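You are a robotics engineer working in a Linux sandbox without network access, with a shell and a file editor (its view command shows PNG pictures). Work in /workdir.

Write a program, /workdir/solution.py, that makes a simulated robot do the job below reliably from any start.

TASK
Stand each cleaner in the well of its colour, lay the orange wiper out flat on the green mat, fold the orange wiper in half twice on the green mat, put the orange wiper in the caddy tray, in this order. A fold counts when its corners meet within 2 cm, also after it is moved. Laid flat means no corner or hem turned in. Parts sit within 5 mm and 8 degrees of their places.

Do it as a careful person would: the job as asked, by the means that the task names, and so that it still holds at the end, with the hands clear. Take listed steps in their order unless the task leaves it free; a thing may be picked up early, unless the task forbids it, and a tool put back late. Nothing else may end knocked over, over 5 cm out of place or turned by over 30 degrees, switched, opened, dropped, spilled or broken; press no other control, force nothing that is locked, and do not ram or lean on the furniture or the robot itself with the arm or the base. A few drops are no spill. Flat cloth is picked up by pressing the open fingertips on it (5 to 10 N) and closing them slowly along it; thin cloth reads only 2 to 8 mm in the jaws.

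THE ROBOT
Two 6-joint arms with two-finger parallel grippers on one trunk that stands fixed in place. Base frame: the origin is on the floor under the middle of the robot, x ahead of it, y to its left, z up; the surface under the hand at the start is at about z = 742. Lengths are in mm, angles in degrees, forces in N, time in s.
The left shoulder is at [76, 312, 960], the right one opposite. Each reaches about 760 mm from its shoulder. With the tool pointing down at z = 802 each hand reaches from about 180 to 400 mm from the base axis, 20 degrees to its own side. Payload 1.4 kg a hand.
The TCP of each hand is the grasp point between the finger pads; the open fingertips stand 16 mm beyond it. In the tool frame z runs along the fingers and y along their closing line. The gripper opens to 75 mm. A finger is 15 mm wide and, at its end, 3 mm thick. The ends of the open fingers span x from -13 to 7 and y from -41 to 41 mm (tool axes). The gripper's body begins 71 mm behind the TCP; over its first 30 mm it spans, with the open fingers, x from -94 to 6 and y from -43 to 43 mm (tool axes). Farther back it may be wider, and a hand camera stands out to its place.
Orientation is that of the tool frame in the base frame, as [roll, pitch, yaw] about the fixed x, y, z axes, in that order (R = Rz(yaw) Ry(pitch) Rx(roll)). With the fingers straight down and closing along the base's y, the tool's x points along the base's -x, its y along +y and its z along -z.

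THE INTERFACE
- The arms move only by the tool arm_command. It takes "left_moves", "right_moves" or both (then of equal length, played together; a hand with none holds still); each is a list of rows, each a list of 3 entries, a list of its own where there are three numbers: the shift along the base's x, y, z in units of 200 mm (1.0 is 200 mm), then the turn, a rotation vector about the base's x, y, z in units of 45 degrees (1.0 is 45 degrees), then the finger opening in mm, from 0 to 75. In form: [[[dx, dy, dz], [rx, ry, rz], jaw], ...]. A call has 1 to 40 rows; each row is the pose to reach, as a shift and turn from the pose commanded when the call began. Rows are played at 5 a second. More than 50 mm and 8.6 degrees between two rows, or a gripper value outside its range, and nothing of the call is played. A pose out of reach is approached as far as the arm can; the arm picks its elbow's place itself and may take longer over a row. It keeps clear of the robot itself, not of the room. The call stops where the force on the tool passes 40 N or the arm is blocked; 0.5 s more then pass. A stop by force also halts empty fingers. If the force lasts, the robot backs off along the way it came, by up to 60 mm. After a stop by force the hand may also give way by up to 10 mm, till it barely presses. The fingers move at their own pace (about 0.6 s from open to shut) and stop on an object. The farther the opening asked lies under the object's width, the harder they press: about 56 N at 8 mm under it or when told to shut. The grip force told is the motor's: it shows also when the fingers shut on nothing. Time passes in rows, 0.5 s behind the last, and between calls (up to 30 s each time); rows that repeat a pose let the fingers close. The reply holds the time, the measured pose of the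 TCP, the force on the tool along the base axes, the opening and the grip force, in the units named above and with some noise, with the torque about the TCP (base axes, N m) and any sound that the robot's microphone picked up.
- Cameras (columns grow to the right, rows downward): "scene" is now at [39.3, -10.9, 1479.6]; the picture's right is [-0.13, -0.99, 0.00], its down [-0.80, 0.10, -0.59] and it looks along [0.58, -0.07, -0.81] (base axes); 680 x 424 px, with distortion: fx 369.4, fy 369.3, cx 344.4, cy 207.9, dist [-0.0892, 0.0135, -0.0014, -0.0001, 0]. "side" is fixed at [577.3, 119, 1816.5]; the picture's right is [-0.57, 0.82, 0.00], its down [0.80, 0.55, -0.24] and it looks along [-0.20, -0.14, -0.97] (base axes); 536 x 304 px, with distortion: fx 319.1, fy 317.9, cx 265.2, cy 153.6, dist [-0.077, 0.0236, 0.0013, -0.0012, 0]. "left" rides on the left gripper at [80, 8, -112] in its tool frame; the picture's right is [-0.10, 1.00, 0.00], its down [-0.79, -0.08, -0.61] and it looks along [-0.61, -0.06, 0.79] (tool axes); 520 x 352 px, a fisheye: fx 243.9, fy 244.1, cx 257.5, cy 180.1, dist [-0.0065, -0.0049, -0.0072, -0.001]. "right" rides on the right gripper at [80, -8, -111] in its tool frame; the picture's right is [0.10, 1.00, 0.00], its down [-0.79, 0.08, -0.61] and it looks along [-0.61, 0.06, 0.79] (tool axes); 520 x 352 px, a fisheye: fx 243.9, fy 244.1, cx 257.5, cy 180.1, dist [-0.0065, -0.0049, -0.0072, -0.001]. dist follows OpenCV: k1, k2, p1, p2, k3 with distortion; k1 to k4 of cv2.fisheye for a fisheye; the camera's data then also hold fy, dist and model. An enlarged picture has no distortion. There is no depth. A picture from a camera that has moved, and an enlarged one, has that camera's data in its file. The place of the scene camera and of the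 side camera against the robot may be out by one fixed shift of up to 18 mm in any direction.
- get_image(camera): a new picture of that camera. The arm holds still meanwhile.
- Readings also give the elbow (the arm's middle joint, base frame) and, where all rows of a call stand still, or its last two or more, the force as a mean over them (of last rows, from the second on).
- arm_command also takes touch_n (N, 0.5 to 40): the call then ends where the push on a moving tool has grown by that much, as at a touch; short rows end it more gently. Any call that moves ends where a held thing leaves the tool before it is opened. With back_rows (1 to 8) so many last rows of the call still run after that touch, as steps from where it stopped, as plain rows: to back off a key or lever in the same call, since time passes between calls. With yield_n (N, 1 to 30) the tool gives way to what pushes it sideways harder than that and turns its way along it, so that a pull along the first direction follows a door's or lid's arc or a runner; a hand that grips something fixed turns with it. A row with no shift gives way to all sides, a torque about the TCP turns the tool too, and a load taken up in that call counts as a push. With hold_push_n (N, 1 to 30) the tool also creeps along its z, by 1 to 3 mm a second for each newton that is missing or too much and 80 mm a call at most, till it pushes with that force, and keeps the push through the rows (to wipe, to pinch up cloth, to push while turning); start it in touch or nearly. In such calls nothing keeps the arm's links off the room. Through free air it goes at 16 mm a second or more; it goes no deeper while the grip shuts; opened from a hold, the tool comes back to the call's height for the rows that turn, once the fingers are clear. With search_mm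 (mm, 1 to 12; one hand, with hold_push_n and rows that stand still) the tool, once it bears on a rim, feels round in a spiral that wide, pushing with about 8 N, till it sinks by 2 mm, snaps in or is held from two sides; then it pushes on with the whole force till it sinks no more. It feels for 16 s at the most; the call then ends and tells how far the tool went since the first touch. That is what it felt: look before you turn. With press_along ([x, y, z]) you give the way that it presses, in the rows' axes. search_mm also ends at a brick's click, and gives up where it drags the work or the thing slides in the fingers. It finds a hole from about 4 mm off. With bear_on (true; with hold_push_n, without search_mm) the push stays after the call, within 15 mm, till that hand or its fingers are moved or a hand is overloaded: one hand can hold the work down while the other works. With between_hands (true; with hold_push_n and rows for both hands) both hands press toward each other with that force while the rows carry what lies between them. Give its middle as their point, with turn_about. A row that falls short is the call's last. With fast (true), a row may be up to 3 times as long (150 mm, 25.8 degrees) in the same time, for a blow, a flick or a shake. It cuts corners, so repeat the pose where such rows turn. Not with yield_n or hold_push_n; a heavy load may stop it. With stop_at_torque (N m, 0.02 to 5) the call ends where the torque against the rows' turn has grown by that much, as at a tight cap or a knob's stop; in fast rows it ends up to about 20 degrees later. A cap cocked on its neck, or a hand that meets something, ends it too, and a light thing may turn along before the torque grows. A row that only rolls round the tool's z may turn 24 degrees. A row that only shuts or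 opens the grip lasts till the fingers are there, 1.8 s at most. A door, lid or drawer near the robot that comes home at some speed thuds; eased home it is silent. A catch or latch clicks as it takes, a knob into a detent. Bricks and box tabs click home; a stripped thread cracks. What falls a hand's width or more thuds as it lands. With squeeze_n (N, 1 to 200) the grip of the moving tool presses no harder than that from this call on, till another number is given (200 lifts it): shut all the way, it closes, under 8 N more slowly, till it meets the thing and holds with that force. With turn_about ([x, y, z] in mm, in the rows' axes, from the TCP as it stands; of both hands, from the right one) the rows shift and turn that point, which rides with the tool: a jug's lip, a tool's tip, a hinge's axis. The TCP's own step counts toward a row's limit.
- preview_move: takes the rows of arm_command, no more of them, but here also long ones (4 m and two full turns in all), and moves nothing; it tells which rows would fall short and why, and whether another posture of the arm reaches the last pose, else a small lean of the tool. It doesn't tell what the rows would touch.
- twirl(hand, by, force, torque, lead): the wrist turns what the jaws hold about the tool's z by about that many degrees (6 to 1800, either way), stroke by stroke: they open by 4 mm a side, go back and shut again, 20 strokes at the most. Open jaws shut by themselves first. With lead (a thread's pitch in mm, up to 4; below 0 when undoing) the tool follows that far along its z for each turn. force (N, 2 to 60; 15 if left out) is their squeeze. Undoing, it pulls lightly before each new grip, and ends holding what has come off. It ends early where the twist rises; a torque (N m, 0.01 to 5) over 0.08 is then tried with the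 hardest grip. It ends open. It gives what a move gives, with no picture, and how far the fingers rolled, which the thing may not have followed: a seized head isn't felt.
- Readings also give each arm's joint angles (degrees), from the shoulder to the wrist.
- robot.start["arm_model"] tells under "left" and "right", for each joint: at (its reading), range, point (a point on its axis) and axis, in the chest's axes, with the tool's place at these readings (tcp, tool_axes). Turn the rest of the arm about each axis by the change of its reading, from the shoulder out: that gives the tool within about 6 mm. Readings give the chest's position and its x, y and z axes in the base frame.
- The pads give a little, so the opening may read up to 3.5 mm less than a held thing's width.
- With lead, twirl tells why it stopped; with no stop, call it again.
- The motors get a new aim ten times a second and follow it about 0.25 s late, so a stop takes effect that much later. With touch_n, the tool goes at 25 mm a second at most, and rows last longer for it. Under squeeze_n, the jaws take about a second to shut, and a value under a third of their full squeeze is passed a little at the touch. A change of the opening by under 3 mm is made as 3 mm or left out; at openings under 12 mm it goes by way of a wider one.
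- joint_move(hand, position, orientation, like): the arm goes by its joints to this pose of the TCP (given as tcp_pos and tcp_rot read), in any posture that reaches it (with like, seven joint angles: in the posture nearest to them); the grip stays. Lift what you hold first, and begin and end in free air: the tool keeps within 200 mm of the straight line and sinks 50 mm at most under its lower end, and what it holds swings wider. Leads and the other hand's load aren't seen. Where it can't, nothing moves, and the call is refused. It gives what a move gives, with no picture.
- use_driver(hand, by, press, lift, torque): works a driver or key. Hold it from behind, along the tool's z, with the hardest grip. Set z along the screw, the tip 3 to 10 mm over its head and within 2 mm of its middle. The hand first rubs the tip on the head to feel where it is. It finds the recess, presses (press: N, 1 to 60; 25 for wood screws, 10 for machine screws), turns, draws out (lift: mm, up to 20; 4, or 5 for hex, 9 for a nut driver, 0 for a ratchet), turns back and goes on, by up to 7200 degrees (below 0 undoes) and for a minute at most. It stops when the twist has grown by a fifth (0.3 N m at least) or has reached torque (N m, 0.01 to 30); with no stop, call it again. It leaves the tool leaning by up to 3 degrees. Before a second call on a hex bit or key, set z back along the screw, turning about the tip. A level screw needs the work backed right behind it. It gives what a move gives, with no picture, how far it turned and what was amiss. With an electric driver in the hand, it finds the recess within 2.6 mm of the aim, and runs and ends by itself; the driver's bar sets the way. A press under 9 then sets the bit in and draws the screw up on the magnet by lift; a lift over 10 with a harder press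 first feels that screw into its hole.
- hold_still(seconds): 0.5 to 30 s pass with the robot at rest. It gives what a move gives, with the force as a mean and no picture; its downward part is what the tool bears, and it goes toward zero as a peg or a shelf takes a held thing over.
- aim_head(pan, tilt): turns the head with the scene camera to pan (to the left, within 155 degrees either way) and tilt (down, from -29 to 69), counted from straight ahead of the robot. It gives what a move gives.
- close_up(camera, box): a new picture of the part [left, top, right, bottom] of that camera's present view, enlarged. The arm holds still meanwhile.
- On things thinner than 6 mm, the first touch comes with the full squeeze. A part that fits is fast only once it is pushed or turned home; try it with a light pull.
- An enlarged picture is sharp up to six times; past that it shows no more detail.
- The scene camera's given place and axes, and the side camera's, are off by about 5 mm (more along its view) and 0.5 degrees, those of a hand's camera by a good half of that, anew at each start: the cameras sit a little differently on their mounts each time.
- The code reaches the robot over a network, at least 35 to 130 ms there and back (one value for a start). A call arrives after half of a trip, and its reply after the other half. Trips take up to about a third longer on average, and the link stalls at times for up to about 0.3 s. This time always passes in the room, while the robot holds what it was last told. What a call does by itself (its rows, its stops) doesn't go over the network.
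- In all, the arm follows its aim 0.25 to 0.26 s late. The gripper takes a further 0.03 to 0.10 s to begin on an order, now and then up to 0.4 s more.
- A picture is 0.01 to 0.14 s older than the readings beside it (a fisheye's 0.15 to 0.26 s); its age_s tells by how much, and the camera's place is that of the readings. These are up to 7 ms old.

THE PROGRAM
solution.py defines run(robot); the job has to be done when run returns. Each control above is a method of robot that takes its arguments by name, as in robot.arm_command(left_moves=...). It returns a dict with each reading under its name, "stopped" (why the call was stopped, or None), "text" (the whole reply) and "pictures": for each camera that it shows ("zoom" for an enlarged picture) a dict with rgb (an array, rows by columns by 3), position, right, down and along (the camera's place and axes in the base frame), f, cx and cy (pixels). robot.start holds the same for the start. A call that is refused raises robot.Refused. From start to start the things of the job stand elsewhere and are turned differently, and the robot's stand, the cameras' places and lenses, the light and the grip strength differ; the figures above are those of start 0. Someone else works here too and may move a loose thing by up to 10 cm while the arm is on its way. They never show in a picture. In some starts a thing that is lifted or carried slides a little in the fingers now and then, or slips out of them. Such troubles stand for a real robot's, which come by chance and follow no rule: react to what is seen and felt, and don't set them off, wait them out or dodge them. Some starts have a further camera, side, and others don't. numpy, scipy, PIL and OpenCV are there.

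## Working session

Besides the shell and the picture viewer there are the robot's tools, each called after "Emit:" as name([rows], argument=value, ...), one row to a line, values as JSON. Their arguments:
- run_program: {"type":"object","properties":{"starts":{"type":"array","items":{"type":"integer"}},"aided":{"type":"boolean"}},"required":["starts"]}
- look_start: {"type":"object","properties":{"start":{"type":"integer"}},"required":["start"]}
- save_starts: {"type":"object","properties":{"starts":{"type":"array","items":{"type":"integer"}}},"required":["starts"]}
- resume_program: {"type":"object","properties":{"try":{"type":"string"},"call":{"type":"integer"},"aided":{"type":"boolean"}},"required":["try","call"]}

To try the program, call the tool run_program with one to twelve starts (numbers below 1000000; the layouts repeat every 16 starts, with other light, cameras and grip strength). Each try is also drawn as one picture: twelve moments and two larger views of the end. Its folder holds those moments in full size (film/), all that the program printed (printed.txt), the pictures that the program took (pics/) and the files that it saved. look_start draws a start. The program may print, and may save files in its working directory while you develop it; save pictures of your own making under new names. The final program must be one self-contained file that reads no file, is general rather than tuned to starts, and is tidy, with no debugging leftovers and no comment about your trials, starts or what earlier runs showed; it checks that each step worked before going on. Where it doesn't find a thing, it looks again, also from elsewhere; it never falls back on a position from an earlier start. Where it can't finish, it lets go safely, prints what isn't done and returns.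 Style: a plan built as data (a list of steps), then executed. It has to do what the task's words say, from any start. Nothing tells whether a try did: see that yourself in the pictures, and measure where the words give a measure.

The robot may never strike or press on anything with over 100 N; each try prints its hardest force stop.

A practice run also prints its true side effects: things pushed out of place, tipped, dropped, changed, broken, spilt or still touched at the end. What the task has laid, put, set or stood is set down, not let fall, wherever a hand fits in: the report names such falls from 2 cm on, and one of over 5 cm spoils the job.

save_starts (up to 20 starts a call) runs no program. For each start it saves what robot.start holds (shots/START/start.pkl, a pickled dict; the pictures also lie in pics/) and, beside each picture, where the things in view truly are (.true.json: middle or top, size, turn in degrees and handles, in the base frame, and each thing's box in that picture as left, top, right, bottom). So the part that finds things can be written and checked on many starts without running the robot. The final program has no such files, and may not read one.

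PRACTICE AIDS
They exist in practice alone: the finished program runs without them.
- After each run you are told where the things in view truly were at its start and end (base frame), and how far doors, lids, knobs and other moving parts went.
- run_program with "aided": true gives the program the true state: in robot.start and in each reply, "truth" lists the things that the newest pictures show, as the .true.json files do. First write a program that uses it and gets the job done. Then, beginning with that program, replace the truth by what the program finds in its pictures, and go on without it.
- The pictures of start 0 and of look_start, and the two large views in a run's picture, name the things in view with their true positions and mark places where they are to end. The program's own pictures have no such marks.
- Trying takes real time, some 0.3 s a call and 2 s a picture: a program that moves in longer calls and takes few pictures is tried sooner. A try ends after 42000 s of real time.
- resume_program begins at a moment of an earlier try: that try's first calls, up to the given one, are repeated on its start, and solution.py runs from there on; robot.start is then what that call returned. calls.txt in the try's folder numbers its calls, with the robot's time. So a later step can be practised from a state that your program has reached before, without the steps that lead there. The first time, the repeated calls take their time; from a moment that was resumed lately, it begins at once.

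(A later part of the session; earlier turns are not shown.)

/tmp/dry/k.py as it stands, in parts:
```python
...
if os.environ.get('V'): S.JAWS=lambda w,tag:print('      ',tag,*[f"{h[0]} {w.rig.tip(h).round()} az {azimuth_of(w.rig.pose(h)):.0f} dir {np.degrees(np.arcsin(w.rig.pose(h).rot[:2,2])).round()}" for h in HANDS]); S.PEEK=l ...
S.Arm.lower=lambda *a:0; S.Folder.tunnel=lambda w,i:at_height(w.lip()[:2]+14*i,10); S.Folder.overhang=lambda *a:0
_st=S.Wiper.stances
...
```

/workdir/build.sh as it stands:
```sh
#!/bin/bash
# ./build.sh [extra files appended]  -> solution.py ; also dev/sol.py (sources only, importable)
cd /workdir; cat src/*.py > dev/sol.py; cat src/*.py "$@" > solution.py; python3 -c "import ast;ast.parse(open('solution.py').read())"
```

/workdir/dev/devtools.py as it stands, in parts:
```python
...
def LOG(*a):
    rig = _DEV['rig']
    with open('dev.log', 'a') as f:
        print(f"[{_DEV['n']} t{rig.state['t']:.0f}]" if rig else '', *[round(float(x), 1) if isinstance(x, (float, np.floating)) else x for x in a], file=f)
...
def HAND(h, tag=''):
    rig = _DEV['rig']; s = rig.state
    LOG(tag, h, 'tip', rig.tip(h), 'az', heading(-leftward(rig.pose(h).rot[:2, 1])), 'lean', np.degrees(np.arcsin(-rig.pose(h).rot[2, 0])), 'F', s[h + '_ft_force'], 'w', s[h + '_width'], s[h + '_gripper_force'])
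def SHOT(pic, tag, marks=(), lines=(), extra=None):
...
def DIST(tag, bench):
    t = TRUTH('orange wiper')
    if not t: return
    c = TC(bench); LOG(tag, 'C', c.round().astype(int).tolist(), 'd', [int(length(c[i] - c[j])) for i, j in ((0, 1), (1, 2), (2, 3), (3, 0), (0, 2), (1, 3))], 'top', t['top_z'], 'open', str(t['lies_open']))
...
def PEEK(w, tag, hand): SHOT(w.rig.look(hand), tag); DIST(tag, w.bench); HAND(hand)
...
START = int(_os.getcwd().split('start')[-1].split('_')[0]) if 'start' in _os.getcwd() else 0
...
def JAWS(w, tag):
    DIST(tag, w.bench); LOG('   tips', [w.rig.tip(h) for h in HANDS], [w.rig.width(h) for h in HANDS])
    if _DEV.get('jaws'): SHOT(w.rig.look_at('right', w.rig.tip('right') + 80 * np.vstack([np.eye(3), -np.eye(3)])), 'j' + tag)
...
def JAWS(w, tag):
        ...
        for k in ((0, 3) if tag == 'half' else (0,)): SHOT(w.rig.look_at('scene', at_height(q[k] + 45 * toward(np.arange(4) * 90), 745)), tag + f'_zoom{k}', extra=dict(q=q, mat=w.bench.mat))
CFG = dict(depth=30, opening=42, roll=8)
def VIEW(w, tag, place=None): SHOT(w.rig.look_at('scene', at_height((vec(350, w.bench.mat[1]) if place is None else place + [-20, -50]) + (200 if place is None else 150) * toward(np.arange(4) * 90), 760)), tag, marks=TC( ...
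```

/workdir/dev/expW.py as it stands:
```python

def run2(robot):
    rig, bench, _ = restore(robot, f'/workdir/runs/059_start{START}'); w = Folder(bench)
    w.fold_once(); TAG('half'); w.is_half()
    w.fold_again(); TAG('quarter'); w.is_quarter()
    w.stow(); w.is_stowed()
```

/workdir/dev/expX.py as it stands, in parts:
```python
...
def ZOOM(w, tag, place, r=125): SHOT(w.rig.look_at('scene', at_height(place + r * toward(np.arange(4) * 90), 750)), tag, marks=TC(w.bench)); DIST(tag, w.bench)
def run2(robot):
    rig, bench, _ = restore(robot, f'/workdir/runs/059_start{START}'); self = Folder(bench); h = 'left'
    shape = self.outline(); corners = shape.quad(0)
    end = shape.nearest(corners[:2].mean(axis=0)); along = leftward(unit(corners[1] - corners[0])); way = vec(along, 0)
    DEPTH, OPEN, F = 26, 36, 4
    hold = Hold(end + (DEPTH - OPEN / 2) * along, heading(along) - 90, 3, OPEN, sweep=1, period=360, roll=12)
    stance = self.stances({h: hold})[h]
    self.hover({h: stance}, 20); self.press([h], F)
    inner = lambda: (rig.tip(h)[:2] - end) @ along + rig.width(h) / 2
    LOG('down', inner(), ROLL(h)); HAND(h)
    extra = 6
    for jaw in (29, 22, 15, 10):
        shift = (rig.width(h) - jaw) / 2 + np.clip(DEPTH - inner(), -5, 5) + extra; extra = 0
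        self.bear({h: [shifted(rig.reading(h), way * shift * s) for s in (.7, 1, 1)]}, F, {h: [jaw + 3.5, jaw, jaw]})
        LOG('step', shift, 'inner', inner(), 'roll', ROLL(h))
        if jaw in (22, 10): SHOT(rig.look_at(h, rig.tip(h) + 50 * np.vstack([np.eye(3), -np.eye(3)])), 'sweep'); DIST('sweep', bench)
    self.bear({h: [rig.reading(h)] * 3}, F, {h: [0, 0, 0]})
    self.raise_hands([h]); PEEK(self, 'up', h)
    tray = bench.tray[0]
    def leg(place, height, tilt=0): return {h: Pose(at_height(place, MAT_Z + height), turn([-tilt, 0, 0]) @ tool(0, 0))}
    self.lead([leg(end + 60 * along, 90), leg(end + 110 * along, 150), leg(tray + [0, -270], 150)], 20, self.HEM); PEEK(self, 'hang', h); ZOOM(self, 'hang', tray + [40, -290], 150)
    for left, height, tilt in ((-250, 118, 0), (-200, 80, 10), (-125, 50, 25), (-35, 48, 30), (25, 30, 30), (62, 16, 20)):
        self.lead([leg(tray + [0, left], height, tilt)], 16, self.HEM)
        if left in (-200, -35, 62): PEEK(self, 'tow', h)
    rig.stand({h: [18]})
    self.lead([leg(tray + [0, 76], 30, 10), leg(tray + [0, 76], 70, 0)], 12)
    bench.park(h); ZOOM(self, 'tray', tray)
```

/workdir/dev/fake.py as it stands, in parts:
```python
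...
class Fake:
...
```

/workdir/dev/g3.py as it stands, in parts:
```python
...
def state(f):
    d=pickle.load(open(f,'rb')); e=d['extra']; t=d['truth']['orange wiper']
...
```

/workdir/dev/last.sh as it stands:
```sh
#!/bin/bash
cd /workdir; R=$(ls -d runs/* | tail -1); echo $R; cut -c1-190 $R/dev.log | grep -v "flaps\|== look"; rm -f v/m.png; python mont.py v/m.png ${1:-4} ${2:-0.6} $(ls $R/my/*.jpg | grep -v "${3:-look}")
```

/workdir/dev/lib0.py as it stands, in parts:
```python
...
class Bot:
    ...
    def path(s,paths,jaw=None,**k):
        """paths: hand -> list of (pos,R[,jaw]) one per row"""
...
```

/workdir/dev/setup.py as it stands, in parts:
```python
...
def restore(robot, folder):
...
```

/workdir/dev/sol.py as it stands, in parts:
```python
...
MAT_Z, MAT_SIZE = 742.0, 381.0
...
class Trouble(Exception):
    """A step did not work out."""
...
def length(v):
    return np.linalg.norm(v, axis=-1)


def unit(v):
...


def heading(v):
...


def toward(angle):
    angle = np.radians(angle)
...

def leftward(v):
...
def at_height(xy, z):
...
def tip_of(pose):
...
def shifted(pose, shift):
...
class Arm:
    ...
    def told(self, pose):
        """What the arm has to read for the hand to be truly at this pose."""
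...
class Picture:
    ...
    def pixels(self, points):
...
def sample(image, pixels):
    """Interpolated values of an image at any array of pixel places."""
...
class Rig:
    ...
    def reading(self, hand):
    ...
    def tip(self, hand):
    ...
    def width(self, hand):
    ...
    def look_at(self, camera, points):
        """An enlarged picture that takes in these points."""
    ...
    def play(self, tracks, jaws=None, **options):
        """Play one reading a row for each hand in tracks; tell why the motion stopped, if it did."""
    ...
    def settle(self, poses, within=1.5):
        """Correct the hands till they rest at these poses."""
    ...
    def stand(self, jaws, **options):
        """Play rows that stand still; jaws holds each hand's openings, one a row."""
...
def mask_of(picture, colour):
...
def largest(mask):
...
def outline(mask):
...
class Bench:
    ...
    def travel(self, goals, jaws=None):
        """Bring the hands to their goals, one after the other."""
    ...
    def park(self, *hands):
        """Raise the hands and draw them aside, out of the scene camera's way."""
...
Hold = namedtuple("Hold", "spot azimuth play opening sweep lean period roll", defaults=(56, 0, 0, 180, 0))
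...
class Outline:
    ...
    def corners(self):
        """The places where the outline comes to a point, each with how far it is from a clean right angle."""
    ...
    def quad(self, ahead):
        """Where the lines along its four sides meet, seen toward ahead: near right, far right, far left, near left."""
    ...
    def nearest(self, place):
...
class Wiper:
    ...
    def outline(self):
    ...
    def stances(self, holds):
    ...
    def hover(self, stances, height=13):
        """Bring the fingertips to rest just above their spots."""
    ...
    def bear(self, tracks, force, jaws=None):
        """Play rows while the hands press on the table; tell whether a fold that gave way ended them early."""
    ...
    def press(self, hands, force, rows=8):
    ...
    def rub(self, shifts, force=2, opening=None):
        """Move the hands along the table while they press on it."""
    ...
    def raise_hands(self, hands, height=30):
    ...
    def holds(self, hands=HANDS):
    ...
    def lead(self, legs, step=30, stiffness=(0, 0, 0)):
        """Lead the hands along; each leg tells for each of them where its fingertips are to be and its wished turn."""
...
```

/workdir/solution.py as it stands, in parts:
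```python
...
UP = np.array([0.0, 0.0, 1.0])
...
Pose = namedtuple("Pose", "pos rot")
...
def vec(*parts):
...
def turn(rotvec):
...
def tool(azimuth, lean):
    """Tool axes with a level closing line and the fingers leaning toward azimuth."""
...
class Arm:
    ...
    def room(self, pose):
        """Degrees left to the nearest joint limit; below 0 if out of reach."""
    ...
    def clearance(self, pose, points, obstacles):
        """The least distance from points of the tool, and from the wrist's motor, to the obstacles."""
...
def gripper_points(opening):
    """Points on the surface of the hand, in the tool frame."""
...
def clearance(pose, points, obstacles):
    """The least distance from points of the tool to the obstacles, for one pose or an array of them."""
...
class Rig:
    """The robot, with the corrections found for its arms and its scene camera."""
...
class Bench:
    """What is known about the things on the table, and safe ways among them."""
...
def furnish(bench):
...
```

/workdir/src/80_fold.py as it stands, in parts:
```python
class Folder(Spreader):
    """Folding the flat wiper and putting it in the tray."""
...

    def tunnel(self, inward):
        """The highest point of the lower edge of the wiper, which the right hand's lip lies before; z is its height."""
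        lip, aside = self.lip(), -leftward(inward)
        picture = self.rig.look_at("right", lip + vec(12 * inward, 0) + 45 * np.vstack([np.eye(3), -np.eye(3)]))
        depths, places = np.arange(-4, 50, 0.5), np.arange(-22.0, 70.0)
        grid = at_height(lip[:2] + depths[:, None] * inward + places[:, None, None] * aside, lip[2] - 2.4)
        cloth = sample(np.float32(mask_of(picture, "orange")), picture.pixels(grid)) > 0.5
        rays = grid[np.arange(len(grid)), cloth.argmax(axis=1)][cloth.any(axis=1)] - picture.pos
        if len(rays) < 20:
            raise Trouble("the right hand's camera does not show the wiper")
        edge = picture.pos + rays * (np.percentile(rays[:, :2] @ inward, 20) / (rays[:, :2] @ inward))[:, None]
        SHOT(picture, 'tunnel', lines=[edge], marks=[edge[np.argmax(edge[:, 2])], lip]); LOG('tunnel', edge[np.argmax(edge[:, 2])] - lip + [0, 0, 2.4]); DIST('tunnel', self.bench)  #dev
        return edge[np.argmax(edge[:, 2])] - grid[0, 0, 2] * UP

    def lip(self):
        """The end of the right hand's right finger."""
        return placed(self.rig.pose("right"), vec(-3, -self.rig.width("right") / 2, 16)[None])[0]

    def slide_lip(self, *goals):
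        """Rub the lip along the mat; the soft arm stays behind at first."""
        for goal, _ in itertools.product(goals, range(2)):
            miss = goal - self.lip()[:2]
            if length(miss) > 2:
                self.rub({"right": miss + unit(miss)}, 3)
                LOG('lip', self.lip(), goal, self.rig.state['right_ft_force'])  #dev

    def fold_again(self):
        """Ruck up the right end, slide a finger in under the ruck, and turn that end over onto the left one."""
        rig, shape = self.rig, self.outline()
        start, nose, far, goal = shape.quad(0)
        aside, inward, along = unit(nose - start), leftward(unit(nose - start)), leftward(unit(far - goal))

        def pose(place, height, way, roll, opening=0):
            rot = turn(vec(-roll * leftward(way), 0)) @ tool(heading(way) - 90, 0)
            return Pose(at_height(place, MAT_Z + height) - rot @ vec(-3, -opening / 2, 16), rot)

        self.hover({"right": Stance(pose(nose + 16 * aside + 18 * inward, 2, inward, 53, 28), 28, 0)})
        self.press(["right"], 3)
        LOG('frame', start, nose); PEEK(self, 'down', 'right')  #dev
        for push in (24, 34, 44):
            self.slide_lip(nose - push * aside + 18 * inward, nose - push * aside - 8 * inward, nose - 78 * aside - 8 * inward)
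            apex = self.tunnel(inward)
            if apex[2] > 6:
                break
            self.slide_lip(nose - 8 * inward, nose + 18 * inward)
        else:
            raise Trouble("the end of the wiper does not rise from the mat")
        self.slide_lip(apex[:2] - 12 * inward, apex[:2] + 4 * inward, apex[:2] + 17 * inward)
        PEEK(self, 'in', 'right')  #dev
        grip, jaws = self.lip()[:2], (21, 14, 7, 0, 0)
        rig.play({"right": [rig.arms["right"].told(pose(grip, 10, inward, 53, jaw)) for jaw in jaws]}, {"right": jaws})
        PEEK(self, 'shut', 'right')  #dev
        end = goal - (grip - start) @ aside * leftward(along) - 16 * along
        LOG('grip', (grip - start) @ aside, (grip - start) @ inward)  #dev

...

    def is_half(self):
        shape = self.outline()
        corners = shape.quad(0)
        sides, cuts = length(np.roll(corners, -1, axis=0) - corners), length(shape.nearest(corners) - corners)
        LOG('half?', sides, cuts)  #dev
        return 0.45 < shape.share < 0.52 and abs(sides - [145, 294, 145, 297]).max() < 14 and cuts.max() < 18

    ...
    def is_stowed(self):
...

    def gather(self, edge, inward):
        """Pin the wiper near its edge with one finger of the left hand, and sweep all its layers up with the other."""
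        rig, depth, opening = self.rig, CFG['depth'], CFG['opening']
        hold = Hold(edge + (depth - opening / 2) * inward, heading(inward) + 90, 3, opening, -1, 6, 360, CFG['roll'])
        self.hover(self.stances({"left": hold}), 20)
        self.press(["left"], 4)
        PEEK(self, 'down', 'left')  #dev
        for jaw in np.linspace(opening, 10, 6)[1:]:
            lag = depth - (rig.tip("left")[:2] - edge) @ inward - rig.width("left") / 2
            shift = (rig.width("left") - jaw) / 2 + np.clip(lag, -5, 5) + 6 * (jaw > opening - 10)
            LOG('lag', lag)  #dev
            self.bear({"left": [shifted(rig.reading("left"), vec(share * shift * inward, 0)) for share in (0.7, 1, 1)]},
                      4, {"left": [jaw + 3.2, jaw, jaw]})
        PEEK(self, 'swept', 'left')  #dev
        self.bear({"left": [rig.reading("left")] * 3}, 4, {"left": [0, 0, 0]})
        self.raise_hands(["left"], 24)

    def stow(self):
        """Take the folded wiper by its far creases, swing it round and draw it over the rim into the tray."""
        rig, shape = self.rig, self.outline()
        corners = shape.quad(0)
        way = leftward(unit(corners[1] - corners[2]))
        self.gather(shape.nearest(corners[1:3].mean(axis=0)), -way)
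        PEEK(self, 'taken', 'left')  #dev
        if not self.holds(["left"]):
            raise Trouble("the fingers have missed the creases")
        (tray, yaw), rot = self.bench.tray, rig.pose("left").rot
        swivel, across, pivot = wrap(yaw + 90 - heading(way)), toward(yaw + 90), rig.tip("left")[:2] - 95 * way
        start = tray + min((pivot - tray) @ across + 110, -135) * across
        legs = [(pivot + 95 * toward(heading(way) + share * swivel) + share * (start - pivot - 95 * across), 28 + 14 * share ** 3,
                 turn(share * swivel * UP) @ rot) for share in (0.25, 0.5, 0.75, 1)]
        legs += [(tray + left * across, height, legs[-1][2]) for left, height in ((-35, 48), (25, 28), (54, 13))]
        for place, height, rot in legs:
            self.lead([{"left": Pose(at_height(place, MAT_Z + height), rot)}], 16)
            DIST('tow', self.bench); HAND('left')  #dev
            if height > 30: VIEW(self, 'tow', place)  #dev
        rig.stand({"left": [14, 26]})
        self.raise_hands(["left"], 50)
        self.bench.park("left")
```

View /workdir/v/m.png

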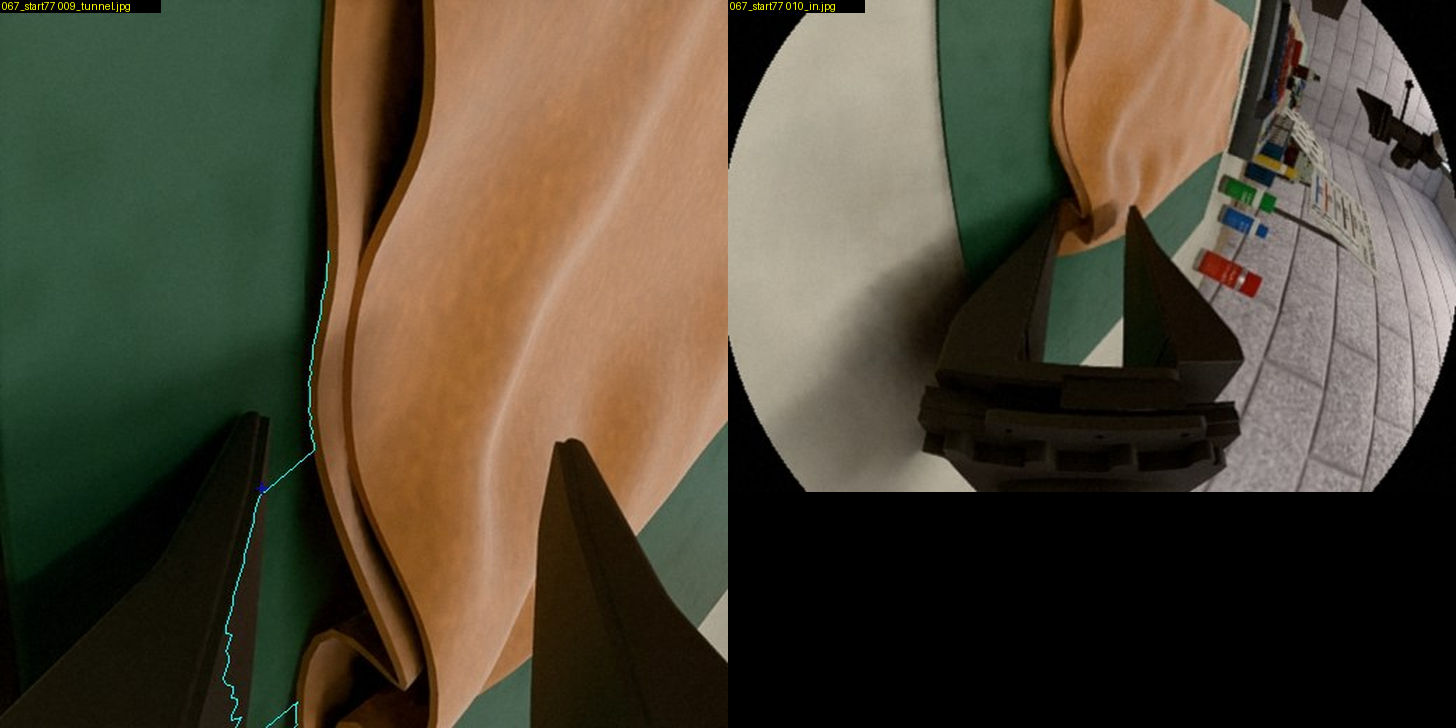

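```bash
cd /workdir && cat > dev/r_.py <<'EOF'
import sys; sys.path[:0]=['/workdir']
import solution as S
from solution import *
from fake import Fake
r=Fake(8); rig=Rig(r)
def P(x,y,h,th,yaw,lean=0,w=28):
    rot=turn(yaw*UP)@turn([-th,0,0])@tool(0,lean)
    return Pose(vec(x,y,742+h)-rot@vec(-3,w/2,16),rot)
arm=rig.arms['right']
for mat in ((360,-245),(360,-195),(360,-145)):
    b=Bench(rig); b.mat=vec(mat); furnish(b); print(mat)
    for th in (44,36):
      for x in (310,335,360):
        row=[]
        for yaw,lean in ((0,0),(0,8),(0,16),(10,0),(10,8),(20,0)):
            ps=[P(x,mat[1]+108+d,2,th,yaw,lean) for d in (8,-18)]
            c=min((arm.clearance(p,gripper_points(28),[t]),k) for p in ps for k,t in b.things.items())
            row.append(f'{min(arm.room(p) for p in ps):3.0f}/{c[0]:3.0f} {c[1][-3:]:3}')
        print(th,x,*row)
arm=rig.arms['left']
for y in (-203,-153,-103,-53):
    print(y,[int(arm.room(P(320,y,24,th,0,0,0))) for th in (-20,-10,0,5,10,15,20,25)])
EOF
cd dev && python r_.py
```

```text
(360, -245)
44 310  14/-22 pen  21/  3 pen  29/-11 elf  20/ -2 pen  29/ -9 elf  28/ -5 elf
44 335  11/-44 pen  20/-24 pen  28/  3 pen  19/-29 pen  29/ -3 pen  27/ -7 pen
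44 360   8/-25 pen  18/-38 pen  27/-23 pen  16/-41 pen  27/-27 pen  26/-32 pen
36 310  24/-20 pen  31/  7 elf  34/-11 elf  29/ -2 pen  36/ -6 elf  36/  1 elf
36 335  21/-26 pen  30/-12 pen  33/ 11 pen  28/-20 pen  36/  4 pen  35/ -4 pen
36 360  18/-18 pen  28/-16 pen  33/ -5 pen  25/-20 pen  35/ -9 pen  33/-14 pen
(360, -195)
44 310   3/-18 pen  10/  7 elf  18/-11 elf   9/  3 ube  18/ -9 elf  17/ -5 elf
44 335  -1/-43 pen   8/-19 pen  17/  8 pen   7/-24 pen  17/  2 pen  16/ -2 pen
44 360  -7/-31 pen   5/-42 pen  15/-20 pen   3/-45 pen  15/-25 pen  13/-29 pen
36 310  14/-17 pen  22/  7 elf  29/-11 elf  20/  1 pen  29/ -6 elf  26/  1 elf
36 335  11/-28 pen  20/-11 pen  28/ 13 pen  17/-19 pen  28/  5 pen  25/ -4 pen
36 360   7/-22 pen  18/-19 pen  27/ -6 pen  15/-23 pen  26/-10 pen  23/-16 pen
(360, -145)
44 310 -15/-14 pen  -4/  7 elf   5/-11 elf  -6/  6 ube   5/ -9 elf   3/ -5 elf
44 335 -23/-41 pen  -9/-15 pen   2/ 12 pen -13/-20 pen   3/  6 pen   0/  2 ube
44 360 -22/-35 pen -19/-42 pen  -1/-15 pen -19/-46 pen  -2/-21 pen  -5/-24 pen
36 310   2/-14 pen  11/  7 elf  18/-11 elf   8/  3 pen  18/ -6 elf  15/  1 elf
36 335  -3/-30 pen   8/ -9 pen  17/ 14 elf   4/-18 pen  16/  7 pen  13/ -3 pen
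36 360 -14/-26 pen   4/-21 pen  15/ -5 pen  -1/-25 pen  13/-10 pen   9/-18 pen
-203 [-12, -12, -12, -12, -12, 0, 20, 32]
-153 [-12, -12, -12, 6, 23, 34, 43, 51]
-103 [-12, -12, 24, 33, 41, 49, 56, 52]
-53 [-9, 18, 34, 41, 48, 55, 55, 51]
```

```bash
cd /workdir && python - <<'EOF'
f='src/80_fold.py'
s=open(f).read()
a=s.index("    def gather(self"); b=s.index("    def stow(self")
g=s[a:b].replace('"left"','hand').replace("'left'",'hand').replace("def gather(self, edge, inward):","def gather(self, edge, inward, hand='left', side=1):").replace("heading(inward) + 90, 3, opening, -1,","heading(inward) + 90 * side, 3, opening, -side,")
open(f,'w').write(s[:a]+g+s[b:])
open('dev/expX.py','w').write('''
def run2(robot):
    rig, bench, _ = restore(robot, f'/workdir/runs/059_start{START}'); self = Folder(bench); h = 'right'
    shape = self.outline(); corners = shape.quad(0)
    way = leftward(unit(corners[0] - corners[1]))
    self.gather(shape.nearest(corners[:2].mean(axis=0)), -way, h, -1); PEEK(self, 'taken', h)
    (tray, yaw), rot = self.bench.tray, rig.pose(h).rot
    across, pivot = toward(yaw + 90), rig.tip(h)[:2] - 100 * way
    start = tray + min((pivot - tray) @ across + 130, -115) * across
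    legs = [(pivot + 108 * toward(heading(way) + share * 180) + share ** 3 * (start - pivot - 108 * across), 40 + 8 * share ** 3, turn(share * 165 * UP) @ rot) for share in np.arange(1, 9) / 8]
    legs += [(tray + left * across + [dx, 0], height, legs[-1][2]) for dx, left, height in ((-15, -35, 48), (0, 25, 28), (0, 54, 13))]
    for k, (place, height, rot) in enumerate(legs):
        self.lead([{h: Pose(at_height(place, MAT_Z + height), rot)}], 16)
        if k % 2: VIEW(self, 'tow', pivot + [20, 50] if k < 6 else place); HAND(h)
    rig.stand({h: [14, 26]}); self.raise_hands([h], 50); self.bench.park(h); self.is_stowed()
''')
EOF
./build.sh dev/devtools.py dev/setup.py dev/expX.py; sed -n 135,141p runs/067_start77/calls.txt | cut -c1-100
```

```text
135 239.4 s arm_command
136 242.8 s arm_command
137 243.0 s close_up
138 243.1 s close_up
139 243.3 s close_up
140 247.8 s arm_command
141 248.7 s arm_command
```

Emit:
resume_program(try="067_start77", call=138, aided=true)

```text
start 77: the program ran to its end; ended at 290 s after 39 calls; force stops 0; side effects: none; picture: runs/068_start77/film.png
truly, at the start (base frame, mm): contact cleaner can middle [674.0, 68.0, 802.0], turned -38.0 degrees; alcohol bottle middle [613.0, 153.0, 790.0], turned 20.0 degrees; swab tube middle [512.0, 53.0, 785.0], turned 20.0 degrees; grease pen middle [504.0, 214.0, 795.0], turned -81.0 degrees; orange wiper middle [313.0, -187.0, 757.0], its own corners [[402.0, -110.0, 745.0], [382.0, -196.0, 743.0], [289.0, -248.0, 743.0], [199.0, -129.0, 743.0]], 36% lying open; green mat top [360.0, -195.0, 742.0], turned 90.0 degrees; caddy tray top [294.0, 130.0, 744.0], turned 90.0 degrees; blue lead middle [294.0, 433.0, 743.0]; brown lead middle [294.0, 535.0,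 743.0]; black lead middle [294.0, 331.0, 743.0]; blue plug middle [422.0, 457.0, 746.0], turned -90.0 degrees; blue plug middle [422.0, 409.0, 746.0], turned -90.0 degrees; brown plug middle [422.0, 511.0, 746.0], turned -90.0 degrees; black plug middle [422.0, 355.0, 746.0], turned -90.0 degrees; brown plug middle [422.0, 559.0, 746.0], turned -90.0 degrees; black plug middle [422.0, 307.0, 746.0], turned -90.0 degrees
truly, at the end (base frame, mm): contact cleaner can middle [674.0, 68.0, 802.0], turned -38.0 degrees; alcohol bottle middle [613.0, 153.0, 790.0], turned 20.0 degrees; swab tube middle [512.0, 53.0, 785.0], turned 20.0 degrees; grease pen middle [504.0, 214.0, 795.0], turned -81.0 degrees; orange wiper middle [297.0, 133.0, 749.0], its own corners [[357.0, 49.0, 747.0], [355.0, 52.0, 745.0], [359.0, 63.0, 753.0], [339.0, 48.0, 751.0]], 26% lying open; green mat top [360.0, -195.0, 742.0], turned 90.0 degrees; caddy tray top [294.0, 130.0, 744.0], turned 90.0 degrees; brown lead middle [294.0, 535.0, 743.0]; blue lead middle [294.0, 433.0, 743.0]; brown plug middle [422.0, 511.0, 746.0], turned -90.0 degrees; blue plug middle [422.0, 457.0, 746.0], turned -90.0 degrees; brown plug middle [422.0, 559.0, 746.0], turned -90.0 degrees; blue plug middle [422.0, 409.0, 746.0], turned -90.0 degrees; black lead middle [294.0, 331.0, 743.0]; black plug middle [422.0, 355.0, 746.0], turned -90.0 degrees; blue work t-shirt middle [374.0, -716.0, 786.0], its own corners (two of the hem, then the upper outer ends) [[473.0, -759.0, 742.0], [440.0, -740.0, 741.0], [471.0, -676.0, 770.0], [470.0, -691.0, 744.0]], the middle of its top edge [315.0, -695.0, 819.0], 12% lying open
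```

```bash
cd /workdir && dev/last.sh 5 0.6 'look\|over.jpg\|zoom'
```

```text
runs/068_start77
[6 t251] down C [[277, -35, 744], [282, -40, 743], [290, -28, 747], [300, -29, 747]] d [7, 14, 10, 23, 15, 21] top 770.0 open 0.25
[6 t251]  right tip [ 347.7 -171.1  753.9] az -1.2 lean 5.5 F [-0.2, 0.3, 1.4] w 42.3 0.1
[6 t251] lag -0.7
[7 t252] lag -6.4
[8 t253] lag -1.2
[9 t255] lag 1.5
[10 t257] lag 1.6
[12 t258] swept C [[277, -35, 744], [282, -40, 743], [288, -32, 749], [300, -29, 747]] d [7, 11, 12, 23, 12, 21] top 767.0 open 0.25
[12 t258]  right tip [ 346.1 -159.1  749.6] az -1.2 lean 5.0 F [-1.5, -3.8, 9.0] w 11.7 20.3
[15 t261] taken C [[277, -37, 744], [282, -40, 743], [279, -49, 748], [298, -33, 747]] d [5, 10, 24, 21, 12, 17] top 795.0 open 0.23
[15 t261]  right tip [ 347.9 -154.4  773.9] az -1.4 lean 5.4 F [-0.2, -0.8, -2.0] w 3.3 57.8
[18 t264] tow C [[295, -103, 744], [301, -102, 743], [305, -111, 748], [308, -86, 747]] d [6, 11, 25, 21, 13, 17] top 804.0 open 0.22
[18 t264]  right tip [ 424.5 -133.2  782.7] az 39.6 lean 5.0 F [-4.9, -1.8, 1.2] w 3.3 58.7
[21 t267] tow C [[340, -129, 744], [343, -125, 743], [353, -129, 748], [337, -108, 747]] d [5, 11, 26, 21, 13, 18] top 804.0 open 0.22
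[21 t267]  right tip [451.  -60.8 783.7] az 81.2 lean 5.7 F [-5.6, -3.5, 0.6] w 3.3 58.1
[24 t271] tow C [[382, -114, 744], [381, -109, 743], [392, -105, 748], [366, -102, 747]] d [5, 12, 26, 20, 14, 17] top 820.0 open 0.2
[24 t271]  right tip [403.5   6.3 781.5] az 113.2 lean 31.2 F [4.0, 1.7, -1.0] w 3.3 58.0
[27 t274] tow C [[397, -57, 744], [392, -56, 743], [393, -43, 752], [379, -65, 748]] d [5, 15, 26, 20, 16, 16] top 808.0 open 0.19
[27 t274]  right tip [296.9  22.7 789.4] az 163.6 lean 5.4 F [2.0, 3.6, -0.4] w 3.3 58.2
[30 t279] tow C [[350, 41, 766], [347, 42, 762], [352, 46, 759], [330, 41, 769]] d [5, 7, 24, 20, 8, 18] top 790.0 open 0.22
[30 t279]  right tip [294.6 163.9 769.7] az 163.8 lean 8.7 F [-3.1, -7.4, -0.4] w 3.3 57.8
[36 t290] == tray 0.0 C [[358, 57, 747], [356, 60, 745], [360, 71, 753], [340, 56, 751]] d [4, 14, 25, 18, 15, 17] top 766.0 open 0.26
```

View /workdir/v/m.png

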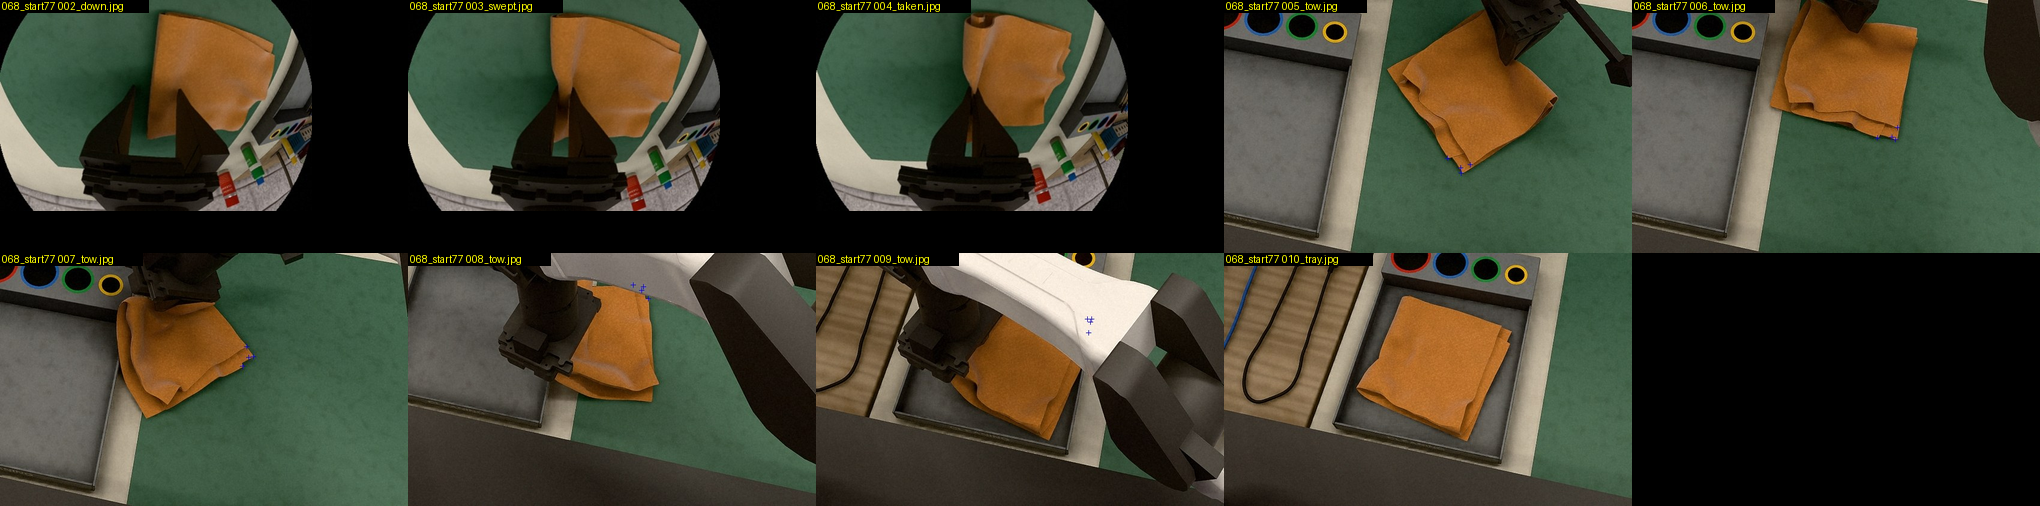

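```bash
cd /workdir
python - <<'EOF'
f='src/80_fold.py'
s=open(f).read()
a=s.index("    def tunnel(self"); b=s.index("    def is_half(self):")
s=s[:a]+'''    def lip(self):
        """The end of the right hand's lower finger."""
        pose = self.rig.pose("right")
        return pose.pos + pose.rot @ vec(-3, -self.rig.width("right") / 2, 16)

    @staticmethod
    def scoop(place, height, way, roll=53, opening=28):
        """The pose that puts the lip over a place, with the hand rolled so that its fingers point one way."""
        rot = turn(vec(-roll * leftward(way), 0)) @ tool(heading(way) - 90, 0)
        return Pose(at_height(place, MAT_Z + height) - rot @ vec(-3, -opening / 2, 16), rot)

    def slide_lip(self, inward, start, *goals):
        """Set the lip on the mat and rub it along; the soft arm stays behind at first."""
        self.rig.settle({"right": self.scoop(start, 12, inward)})
        self.press(["right"], 3)
        for goal, _ in itertools.product(goals, range(2)):
            miss = goal - self.lip()[:2]
            if length(miss) > 2:
                self.rub({"right": miss + unit(miss)}, 3)
                LOG('lip', self.lip(), goal, self.rig.state['right_ft_force'])  #dev

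    def tunnel(self, inward, floor):
        """Where the lowest edge of the wiper is raised enough for the lip, which hovers before it; or None."""
        lip, aside = self.lip(), -leftward(inward)
        grid = at_height(lip[:2] + np.arange(-6, 60, 0.5)[:, None] * inward + np.arange(-22, 64)[:, None, None] * aside, floor)
        picture = self.rig.look_at("right", grid[::17, ::26])
        cloth = sample(np.float32(largest(mask_of(picture, "orange"))), picture.pixels(grid)) > 0.5
        rays = grid[np.arange(len(grid)), cloth.argmax(axis=1)][cloth.any(axis=1)] - picture.pos
        if len(rays) < 30:
            raise Trouble("the right hand's camera does not show the wiper")
        edge = picture.pos + rays * (np.percentile(rays[:, :2] @ inward, 15) / (rays[:, :2] @ inward))[:, None]
        rise = ndimage.uniform_filter1d(edge[:, 2] - floor, 11, mode="constant")
        k = np.argmax(np.minimum(rise, 9) - 0.08 * np.arange(len(rise)))
        SHOT(picture, 'tunnel', lines=[edge], marks=[edge[k], lip], extra=dict(edge=edge, floor=floor)); LOG('tunnel', edge[k] - at_height(lip, floor), rise[k], rise.max()); DIST('tunnel', self.bench)  #dev
        return edge[k, :2] if rise[k] > 4.5 else None

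    def take_end(self, nose, inward):
        """Push the end of the crease back till both layers ruck up, slide the lip under them and shut; tell where."""
        rig, aside = self.rig, -leftward(inward)
        self.bench.travel({"right": self.scoop(nose - 10 * inward, 28, inward)}, {"right": 28})
        for start, push in ((1, 28), (-14, 42), (-24, 52)):
            self.slide_lip(inward, *(nose + far * aside + depth * inward for far, depth in
                                     ((start, -10), (start, 16), (-push, 17), (-push, -8))))
            floor = self.lip()[2] - 2.4
            rig.settle({"right": self.scoop(nose - 84 * aside - 12 * inward, 14, inward)}, 3)
            edge = self.tunnel(inward, floor)
            if edge is not None:
                break
        else:
            raise Trouble("the end of the wiper does not rise from the mat")
        self.slide_lip(inward, edge - 10 * inward, edge + 4 * inward, edge + 16 * inward)
        PEEK(self, 'in', 'right')  #dev
        jaws = 21, 14, 7, 0, 0
        rig.play({"right": [rig.arms["right"].told(self.scoop(edge + 16 * inward, 10, inward, opening=jaw)) for jaw in jaws]},
                 {"right": jaws})
        PEEK(self, 'shut', 'right')  #dev
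        return edge

    def fold_again(self):
        """Take the right end by its faces, and turn it over onto the left one."""
        rig, (corner, nose, far, goal) = self.rig, self.outline().quad(0)
        aside, along = unit(nose - corner), leftward(unit(far - goal))
        start = self.take_end(nose, leftward(aside))
        end = goal - (start - corner) @ aside * leftward(along) - 16 * along
        LOG('grip', (start - corner) @ aside, (start - corner) @ leftward(aside), 'goal', goal, 'corner', corner)  #dev

        def carry(share, height, roll, near=0, step=16):
            pose = self.scoop(start + share * (end - start) + near * leftward(along), height, along, roll, 0)
            self.lead([{"right": Pose(tip_of(pose), pose.rot)}], step, self.HEM)

        carry(0.21, 75, 35)
        VIEW(self, 'lifted')  #dev
        carry(0.52, 110, 5, 8)
        carry(0.82, 75, -15, 14)
        if not self.holds(["right"]):
            raise Trouble("the wiper has slipped out of the fingers")
        carry(0.96, 28, -25, 16)
        VIEW(self, 'held', end); HAND('right')  #dev
        carry(1, 24, -25, 0, 8)
        VIEW(self, 'held', end); HAND('right')  #dev
        rig.stand({"right": [16]})
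        carry(1.1, 22, -15, 0, 10)
        self.raise_hands(["right"], 45)
        self.last_held = [end]
        self.bench.park("right")

'''+s[b:]
a=s.index("    def gather(self")
s=s[:a]+'''    def gather(self, edge, inward):
        """Pin the wiper just behind its crease with one finger of the right hand, and sweep the crease up with the other."""
        rig, depth, opening = self.rig, CFG['depth'], CFG['opening']
        hold = Hold(edge + (depth - opening / 2) * inward, heading(inward) - 90, 3, opening, 1, 4, 360, CFG['roll'])
        self.hover(self.stances({"right": hold}), 18)
        self.press(["right"], 4, 12)
        PEEK(self, 'down', 'right')  #dev
        for jaw in np.linspace(opening, 10, 5)[1:]:
            lag = depth - (rig.tip("right")[:2] - edge) @ inward - rig.width("right") / 2
            shift = (rig.width("right") - jaw) / 2 + np.clip(lag, -5, 5) + 5 * (jaw > opening - 10)
            LOG('lag', lag)  #dev
            self.bear({"right": [shifted(rig.reading("right"), vec(share * shift * inward, 0)) for share in (0.7, 1, 1)]},
                      4, {"right": [jaw + 3.1, jaw, jaw]})
        PEEK(self, 'swept', 'right')  #dev
        self.bear({"right": [rig.reading("right")] * 3}, 4, {"right": [0, 0, 0]})
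        self.raise_hands(["right"], 24)

    def stow(self):
        """Take the folded wiper by its last crease, swing it round and draw it over the rim into the tray."""
        rig, shape = self.rig, self.outline()
        corners = shape.quad(0)
        way = leftward(unit(corners[0] - corners[1]))
        self.gather(shape.nearest(corners[:2].mean(axis=0)), -way)
        PEEK(self, 'taken', 'right')  #dev
        if not self.holds(["right"]):
            raise Trouble("the fingers have missed the crease")
        (tray, yaw), rot = self.bench.tray, rig.pose("right").rot
        across, pivot = toward(yaw + 90), rig.tip("right")[:2] - 100 * way
        drift = tray + min((pivot - tray) @ across + 130, -115) * across - pivot - 108 * across
        legs = [(pivot + 108 * toward(heading(way) + 180 * share) + share ** 3 * drift, 40 + 8 * share ** 3, 160 * share)
                for share in np.arange(1, 9) / 8]
        legs += [(tray + left * across + near * leftward(across), height, 160)
                 for left, near, height in ((-35, 15, 48), (25, 0, 28), (54, 0, 13))]
        for place, height, swivel in legs:
            self.lead([{"right": Pose(at_height(place, MAT_Z + height), turn(swivel * UP) @ rot)}], 16)
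            if swivel in (80, 160): DIST('tow', self.bench); JAWS(self, 'tow'); HAND('right')  #dev
        rig.stand({"right": [14, 26]})
        self.raise_hands(["right"], 50)
        self.bench.park("right")
'''
open(f,'w').write(s)
f='dev/devtools.py'
s=open(f).read().replace("depth=30, opening=42, roll=8","depth=22, opening=36, roll=6")
open(f,'w').write(s)
f='/tmp/dry/k.py'
s=open(f).read().replace("lambda w,i:at_height(w.lip()[:2]+14*i,10)","lambda w,i,f:w.lip()[:2]+14*i+[15,0]")
open(f,'w').write(s)
EOF
./build.sh dev/devtools.py dev/setup.py dev/expW.py && cd /tmp/dry && python k.py fold2 stow; V=1 python k.py stow | grep "tow \|^(" | sed 's/l \[.*\] r /r /' | cut -c1-100
```

```text
(360, -95)
   fold2 35 s cpu 1 room/clear/gap/limb/tilt [  4  27  99  99 -53]     r[ 336 -261  768]
   stow 38 s cpu 2 room/clear/gap/limb/tilt [  6  16  99  66 -24]     
(410, -245)
   fold2 34 s cpu 1 room/clear/gap/limb/tilt [  1  20  99  99 -53] r[ 420 -382  782]    r[ 344 -382  767]
   stow 37 s cpu 2 room/clear/gap/limb/tilt [ 13  16  99  99 -26]     
(360, -245)
   fold2 34 s cpu 1 room/clear/gap/limb/tilt [  1  20  99  99 -53] r[ 420 -382  782]    r[ 344 -382  767]
   stow 36 s cpu 2 room/clear/gap/limb/tilt [  3  13  99  99 -24]     
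(360, -45)
   fold2 34 s cpu 1 room/clear/gap/limb/tilt [  3  40  99  99 -53] r[351  97 810]    r[ 336 -211  768]
   stow 39 s cpu 2 room/clear/gap/limb/tilt [  8   5  99  55 -40]  r[293 333 786]   
(360, -195)
   fold2 34 s cpu 1 room/clear/gap/limb/tilt [  7  26  99  99 -53]     r[ 344 -339  767]
   stow 37 s cpu 2 room/clear/gap/limb/tilt [  8  19  99  99 -30]     
(410, -145)
   fold2 34 s cpu 1 room/clear/gap/limb/tilt [  8  19  99  99 -53]     r[ 336 -311  768]
   stow 36 s cpu 1 room/clear/gap/limb/tilt [  9  20  99  99 -22]     
(360, -95)
       tow r [451.   7. 783.] az 80 dir [-0.  4.]
       tow r [294. 115. 790.] az 160 dir [-6. -4.]
       tow r [279. 195. 790.] az 160 dir [-11.  10.]
       tow r [294. 255. 770.] az 159 dir [-6. 24.]
       tow r [294. 284. 755.] az -179 dir [ 5. 20.]
   stow 38 s cpu 2 room/clear/gap/limb/tilt [  6  16  99  66 -24]     
(410, -245)
       tow r [ 458. -120.  783.] az 80 dir [-5.  5.]
       tow r [344. -35. 790.] az 150 dir [-6. -3.]
       tow r [329.  45. 790.] az 160 dir [-6. -4.]
       tow r [344. 105. 770.] az 160 dir [-6. -4.]
       tow r [344. 134. 755.] az 160 dir [3. 1.]
   stow 37 s cpu 2 room/clear/gap/limb/tilt [ 13  16  99  99 -26]     
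(360, -245)
       tow r [ 451. -120.  783.] az 80 dir [-5.  5.]
       tow r [294. -35. 790.] az 160 dir [-6. -4.]
       tow r [279.  45. 790.] az 161 dir [-11.  -3.]
       tow r [294. 105. 770.] az 161 dir [-11.  -3.]
       tow r [294. 134. 755.] az 150 dir [-6. -3.]
   stow 36 s cpu 2 room/clear/gap/limb/tilt [  3  13  99  99 -24]     
(360, -45)
       tow r [451.  57. 783.] az 71 dir [ 2. 13.]
       tow r [294. 165. 790.] az 150 dir [-10.   6.]
       tow r [279. 245. 790.] az 147 dir [-18.  29.]
       tow r [294. 305. 770.] az 135 dir [-7. 40.]
       tow r [294. 334. 755.] az 160 dir [ 8. 35.]
   stow 39 s cpu 2 room/clear/gap/limb/tilt [  8   5  99  55 -40]  r[293 333 786]   
(360, -195)
       tow r [451. -76. 783.] az 80 dir [-5.  5.]
       tow r [294.  15. 790.] az 160 dir [-6. -4.]
       tow r [279.  95. 790.] az 161 dir [-11.  -3.]
       tow r [294. 155. 770.] az 160 dir [-7.  0.]
       tow r [294. 184. 755.] az 160 dir [-2.  5.]
   stow 37 s cpu 2 room/clear/gap/limb/tilt [  8  19  99  99 -30]     
(410, -145)
       tow r [458. -43. 783.] az 80 dir [-5.  5.]
       tow r [344.  65. 790.] az 160 dir [-6. -4.]
       tow r [329. 145. 790.] az 160 dir [-4.  0.]
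       tow r [344. 205. 770.] az 160 dir [ 1. 15.]
       tow r [344. 234. 755.] az 160 dir [ 4. 22.]
   stow 36 s cpu 1 room/clear/gap/limb/tilt [  9  20  99  99 -22]     
```

```bash
cd /workdir && grep -v "fold_once" dev/expW.py > dev/expX.py && ./build.sh dev/devtools.py dev/setup.py dev/expX.py; sed -n 99,106p runs/067_start77/calls.txt | cut -c1-100
```

```text
99 190.1 s arm_command
100 194.3 s arm_command
101 197.8 s arm_command
102 197.9 s close_up
103 198.1 s close_up
104 198.3 s close_up
105 198.4 s close_up
106 201.1 s arm_command
```

Emit:
resume_program(try="067_start77", call=102, aided=true)

```text
start 77: the program ran to its end; ended at 300 s after 72 calls; force stops 0; side effects: none; picture: runs/069_start77/film.png
truly, at the start (base frame, mm): contact cleaner can middle [674.0, 68.0, 802.0], turned -38.0 degrees; alcohol bottle middle [613.0, 153.0, 790.0], turned 20.0 degrees; swab tube middle [512.0, 53.0, 785.0], turned 20.0 degrees; grease pen middle [504.0, 214.0, 795.0], turned -81.0 degrees; orange wiper middle [313.0, -187.0, 757.0], its own corners [[402.0, -110.0, 745.0], [382.0, -196.0, 743.0], [289.0, -248.0, 743.0], [199.0, -129.0, 743.0]], 36% lying open; green mat top [360.0, -195.0, 742.0], turned 90.0 degrees; caddy tray top [294.0, 130.0, 744.0], turned 90.0 degrees; blue lead middle [294.0, 433.0, 743.0]; brown lead middle [294.0, 535.0, 743.0]; black lead middle [294.0, 331.0, 743.0]; blue plug middle [422.0, 457.0, 746.0], turned -90.0 degrees; blue plug middle [422.0, 409.0, 746.0], turned -90.0 degrees; brown plug middle [422.0, 511.0, 746.0], turned -90.0 degrees; black plug middle [422.0, 355.0, 746.0], turned -90.0 degrees; brown plug middle [422.0, 559.0, 746.0], turned -90.0 degrees; black plug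 middle [422.0, 307.0, 746.0], turned -90.0 degrees
truly, at the end (base frame, mm): contact cleaner can middle [674.0, 68.0, 802.0], turned -38.0 degrees; alcohol bottle middle [613.0, 153.0, 790.0], turned 20.0 degrees; swab tube middle [512.0, 53.0, 785.0], turned 20.0 degrees; grease pen middle [504.0, 214.0, 795.0], turned -81.0 degrees; orange wiper middle [307.0, 123.0, 755.0], its own corners [[293.0, 30.0, 768.0], [299.0, 39.0, 762.0], [301.0, 28.0, 784.0], [296.0, 24.0, 781.0]], 16% lying open; green mat top [360.0, -195.0, 742.0], turned 90.0 degrees; caddy tray top [294.0, 130.0, 744.0], turned 90.0 degrees; brown lead middle [294.0, 535.0, 743.0]; blue lead middle [294.0, 433.0, 743.0]; brown plug middle [422.0, 511.0, 746.0], turned -90.0 degrees; blue plug middle [422.0, 457.0, 746.0], turned -90.0 degrees; brown plug middle [422.0, 559.0, 746.0], turned -90.0 degrees; blue plug middle [422.0, 409.0, 746.0], turned -90.0 degrees; black lead middle [294.0, 331.0, 743.0]; black plug middle [422.0, 355.0, 746.0], turned -90.0 degrees; blue work t-shirt middle [374.0, -716.0, 786.0], its own corners (two of the hem, then the upper outer ends) [[473.0, -759.0, 742.0], [440.0, -740.0, 741.0], [471.0, -676.0, 770.0], [470.0, -691.0, 744.0]], the middle of its top edge [315.0, -695.0, 819.0], 12% lying open
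```

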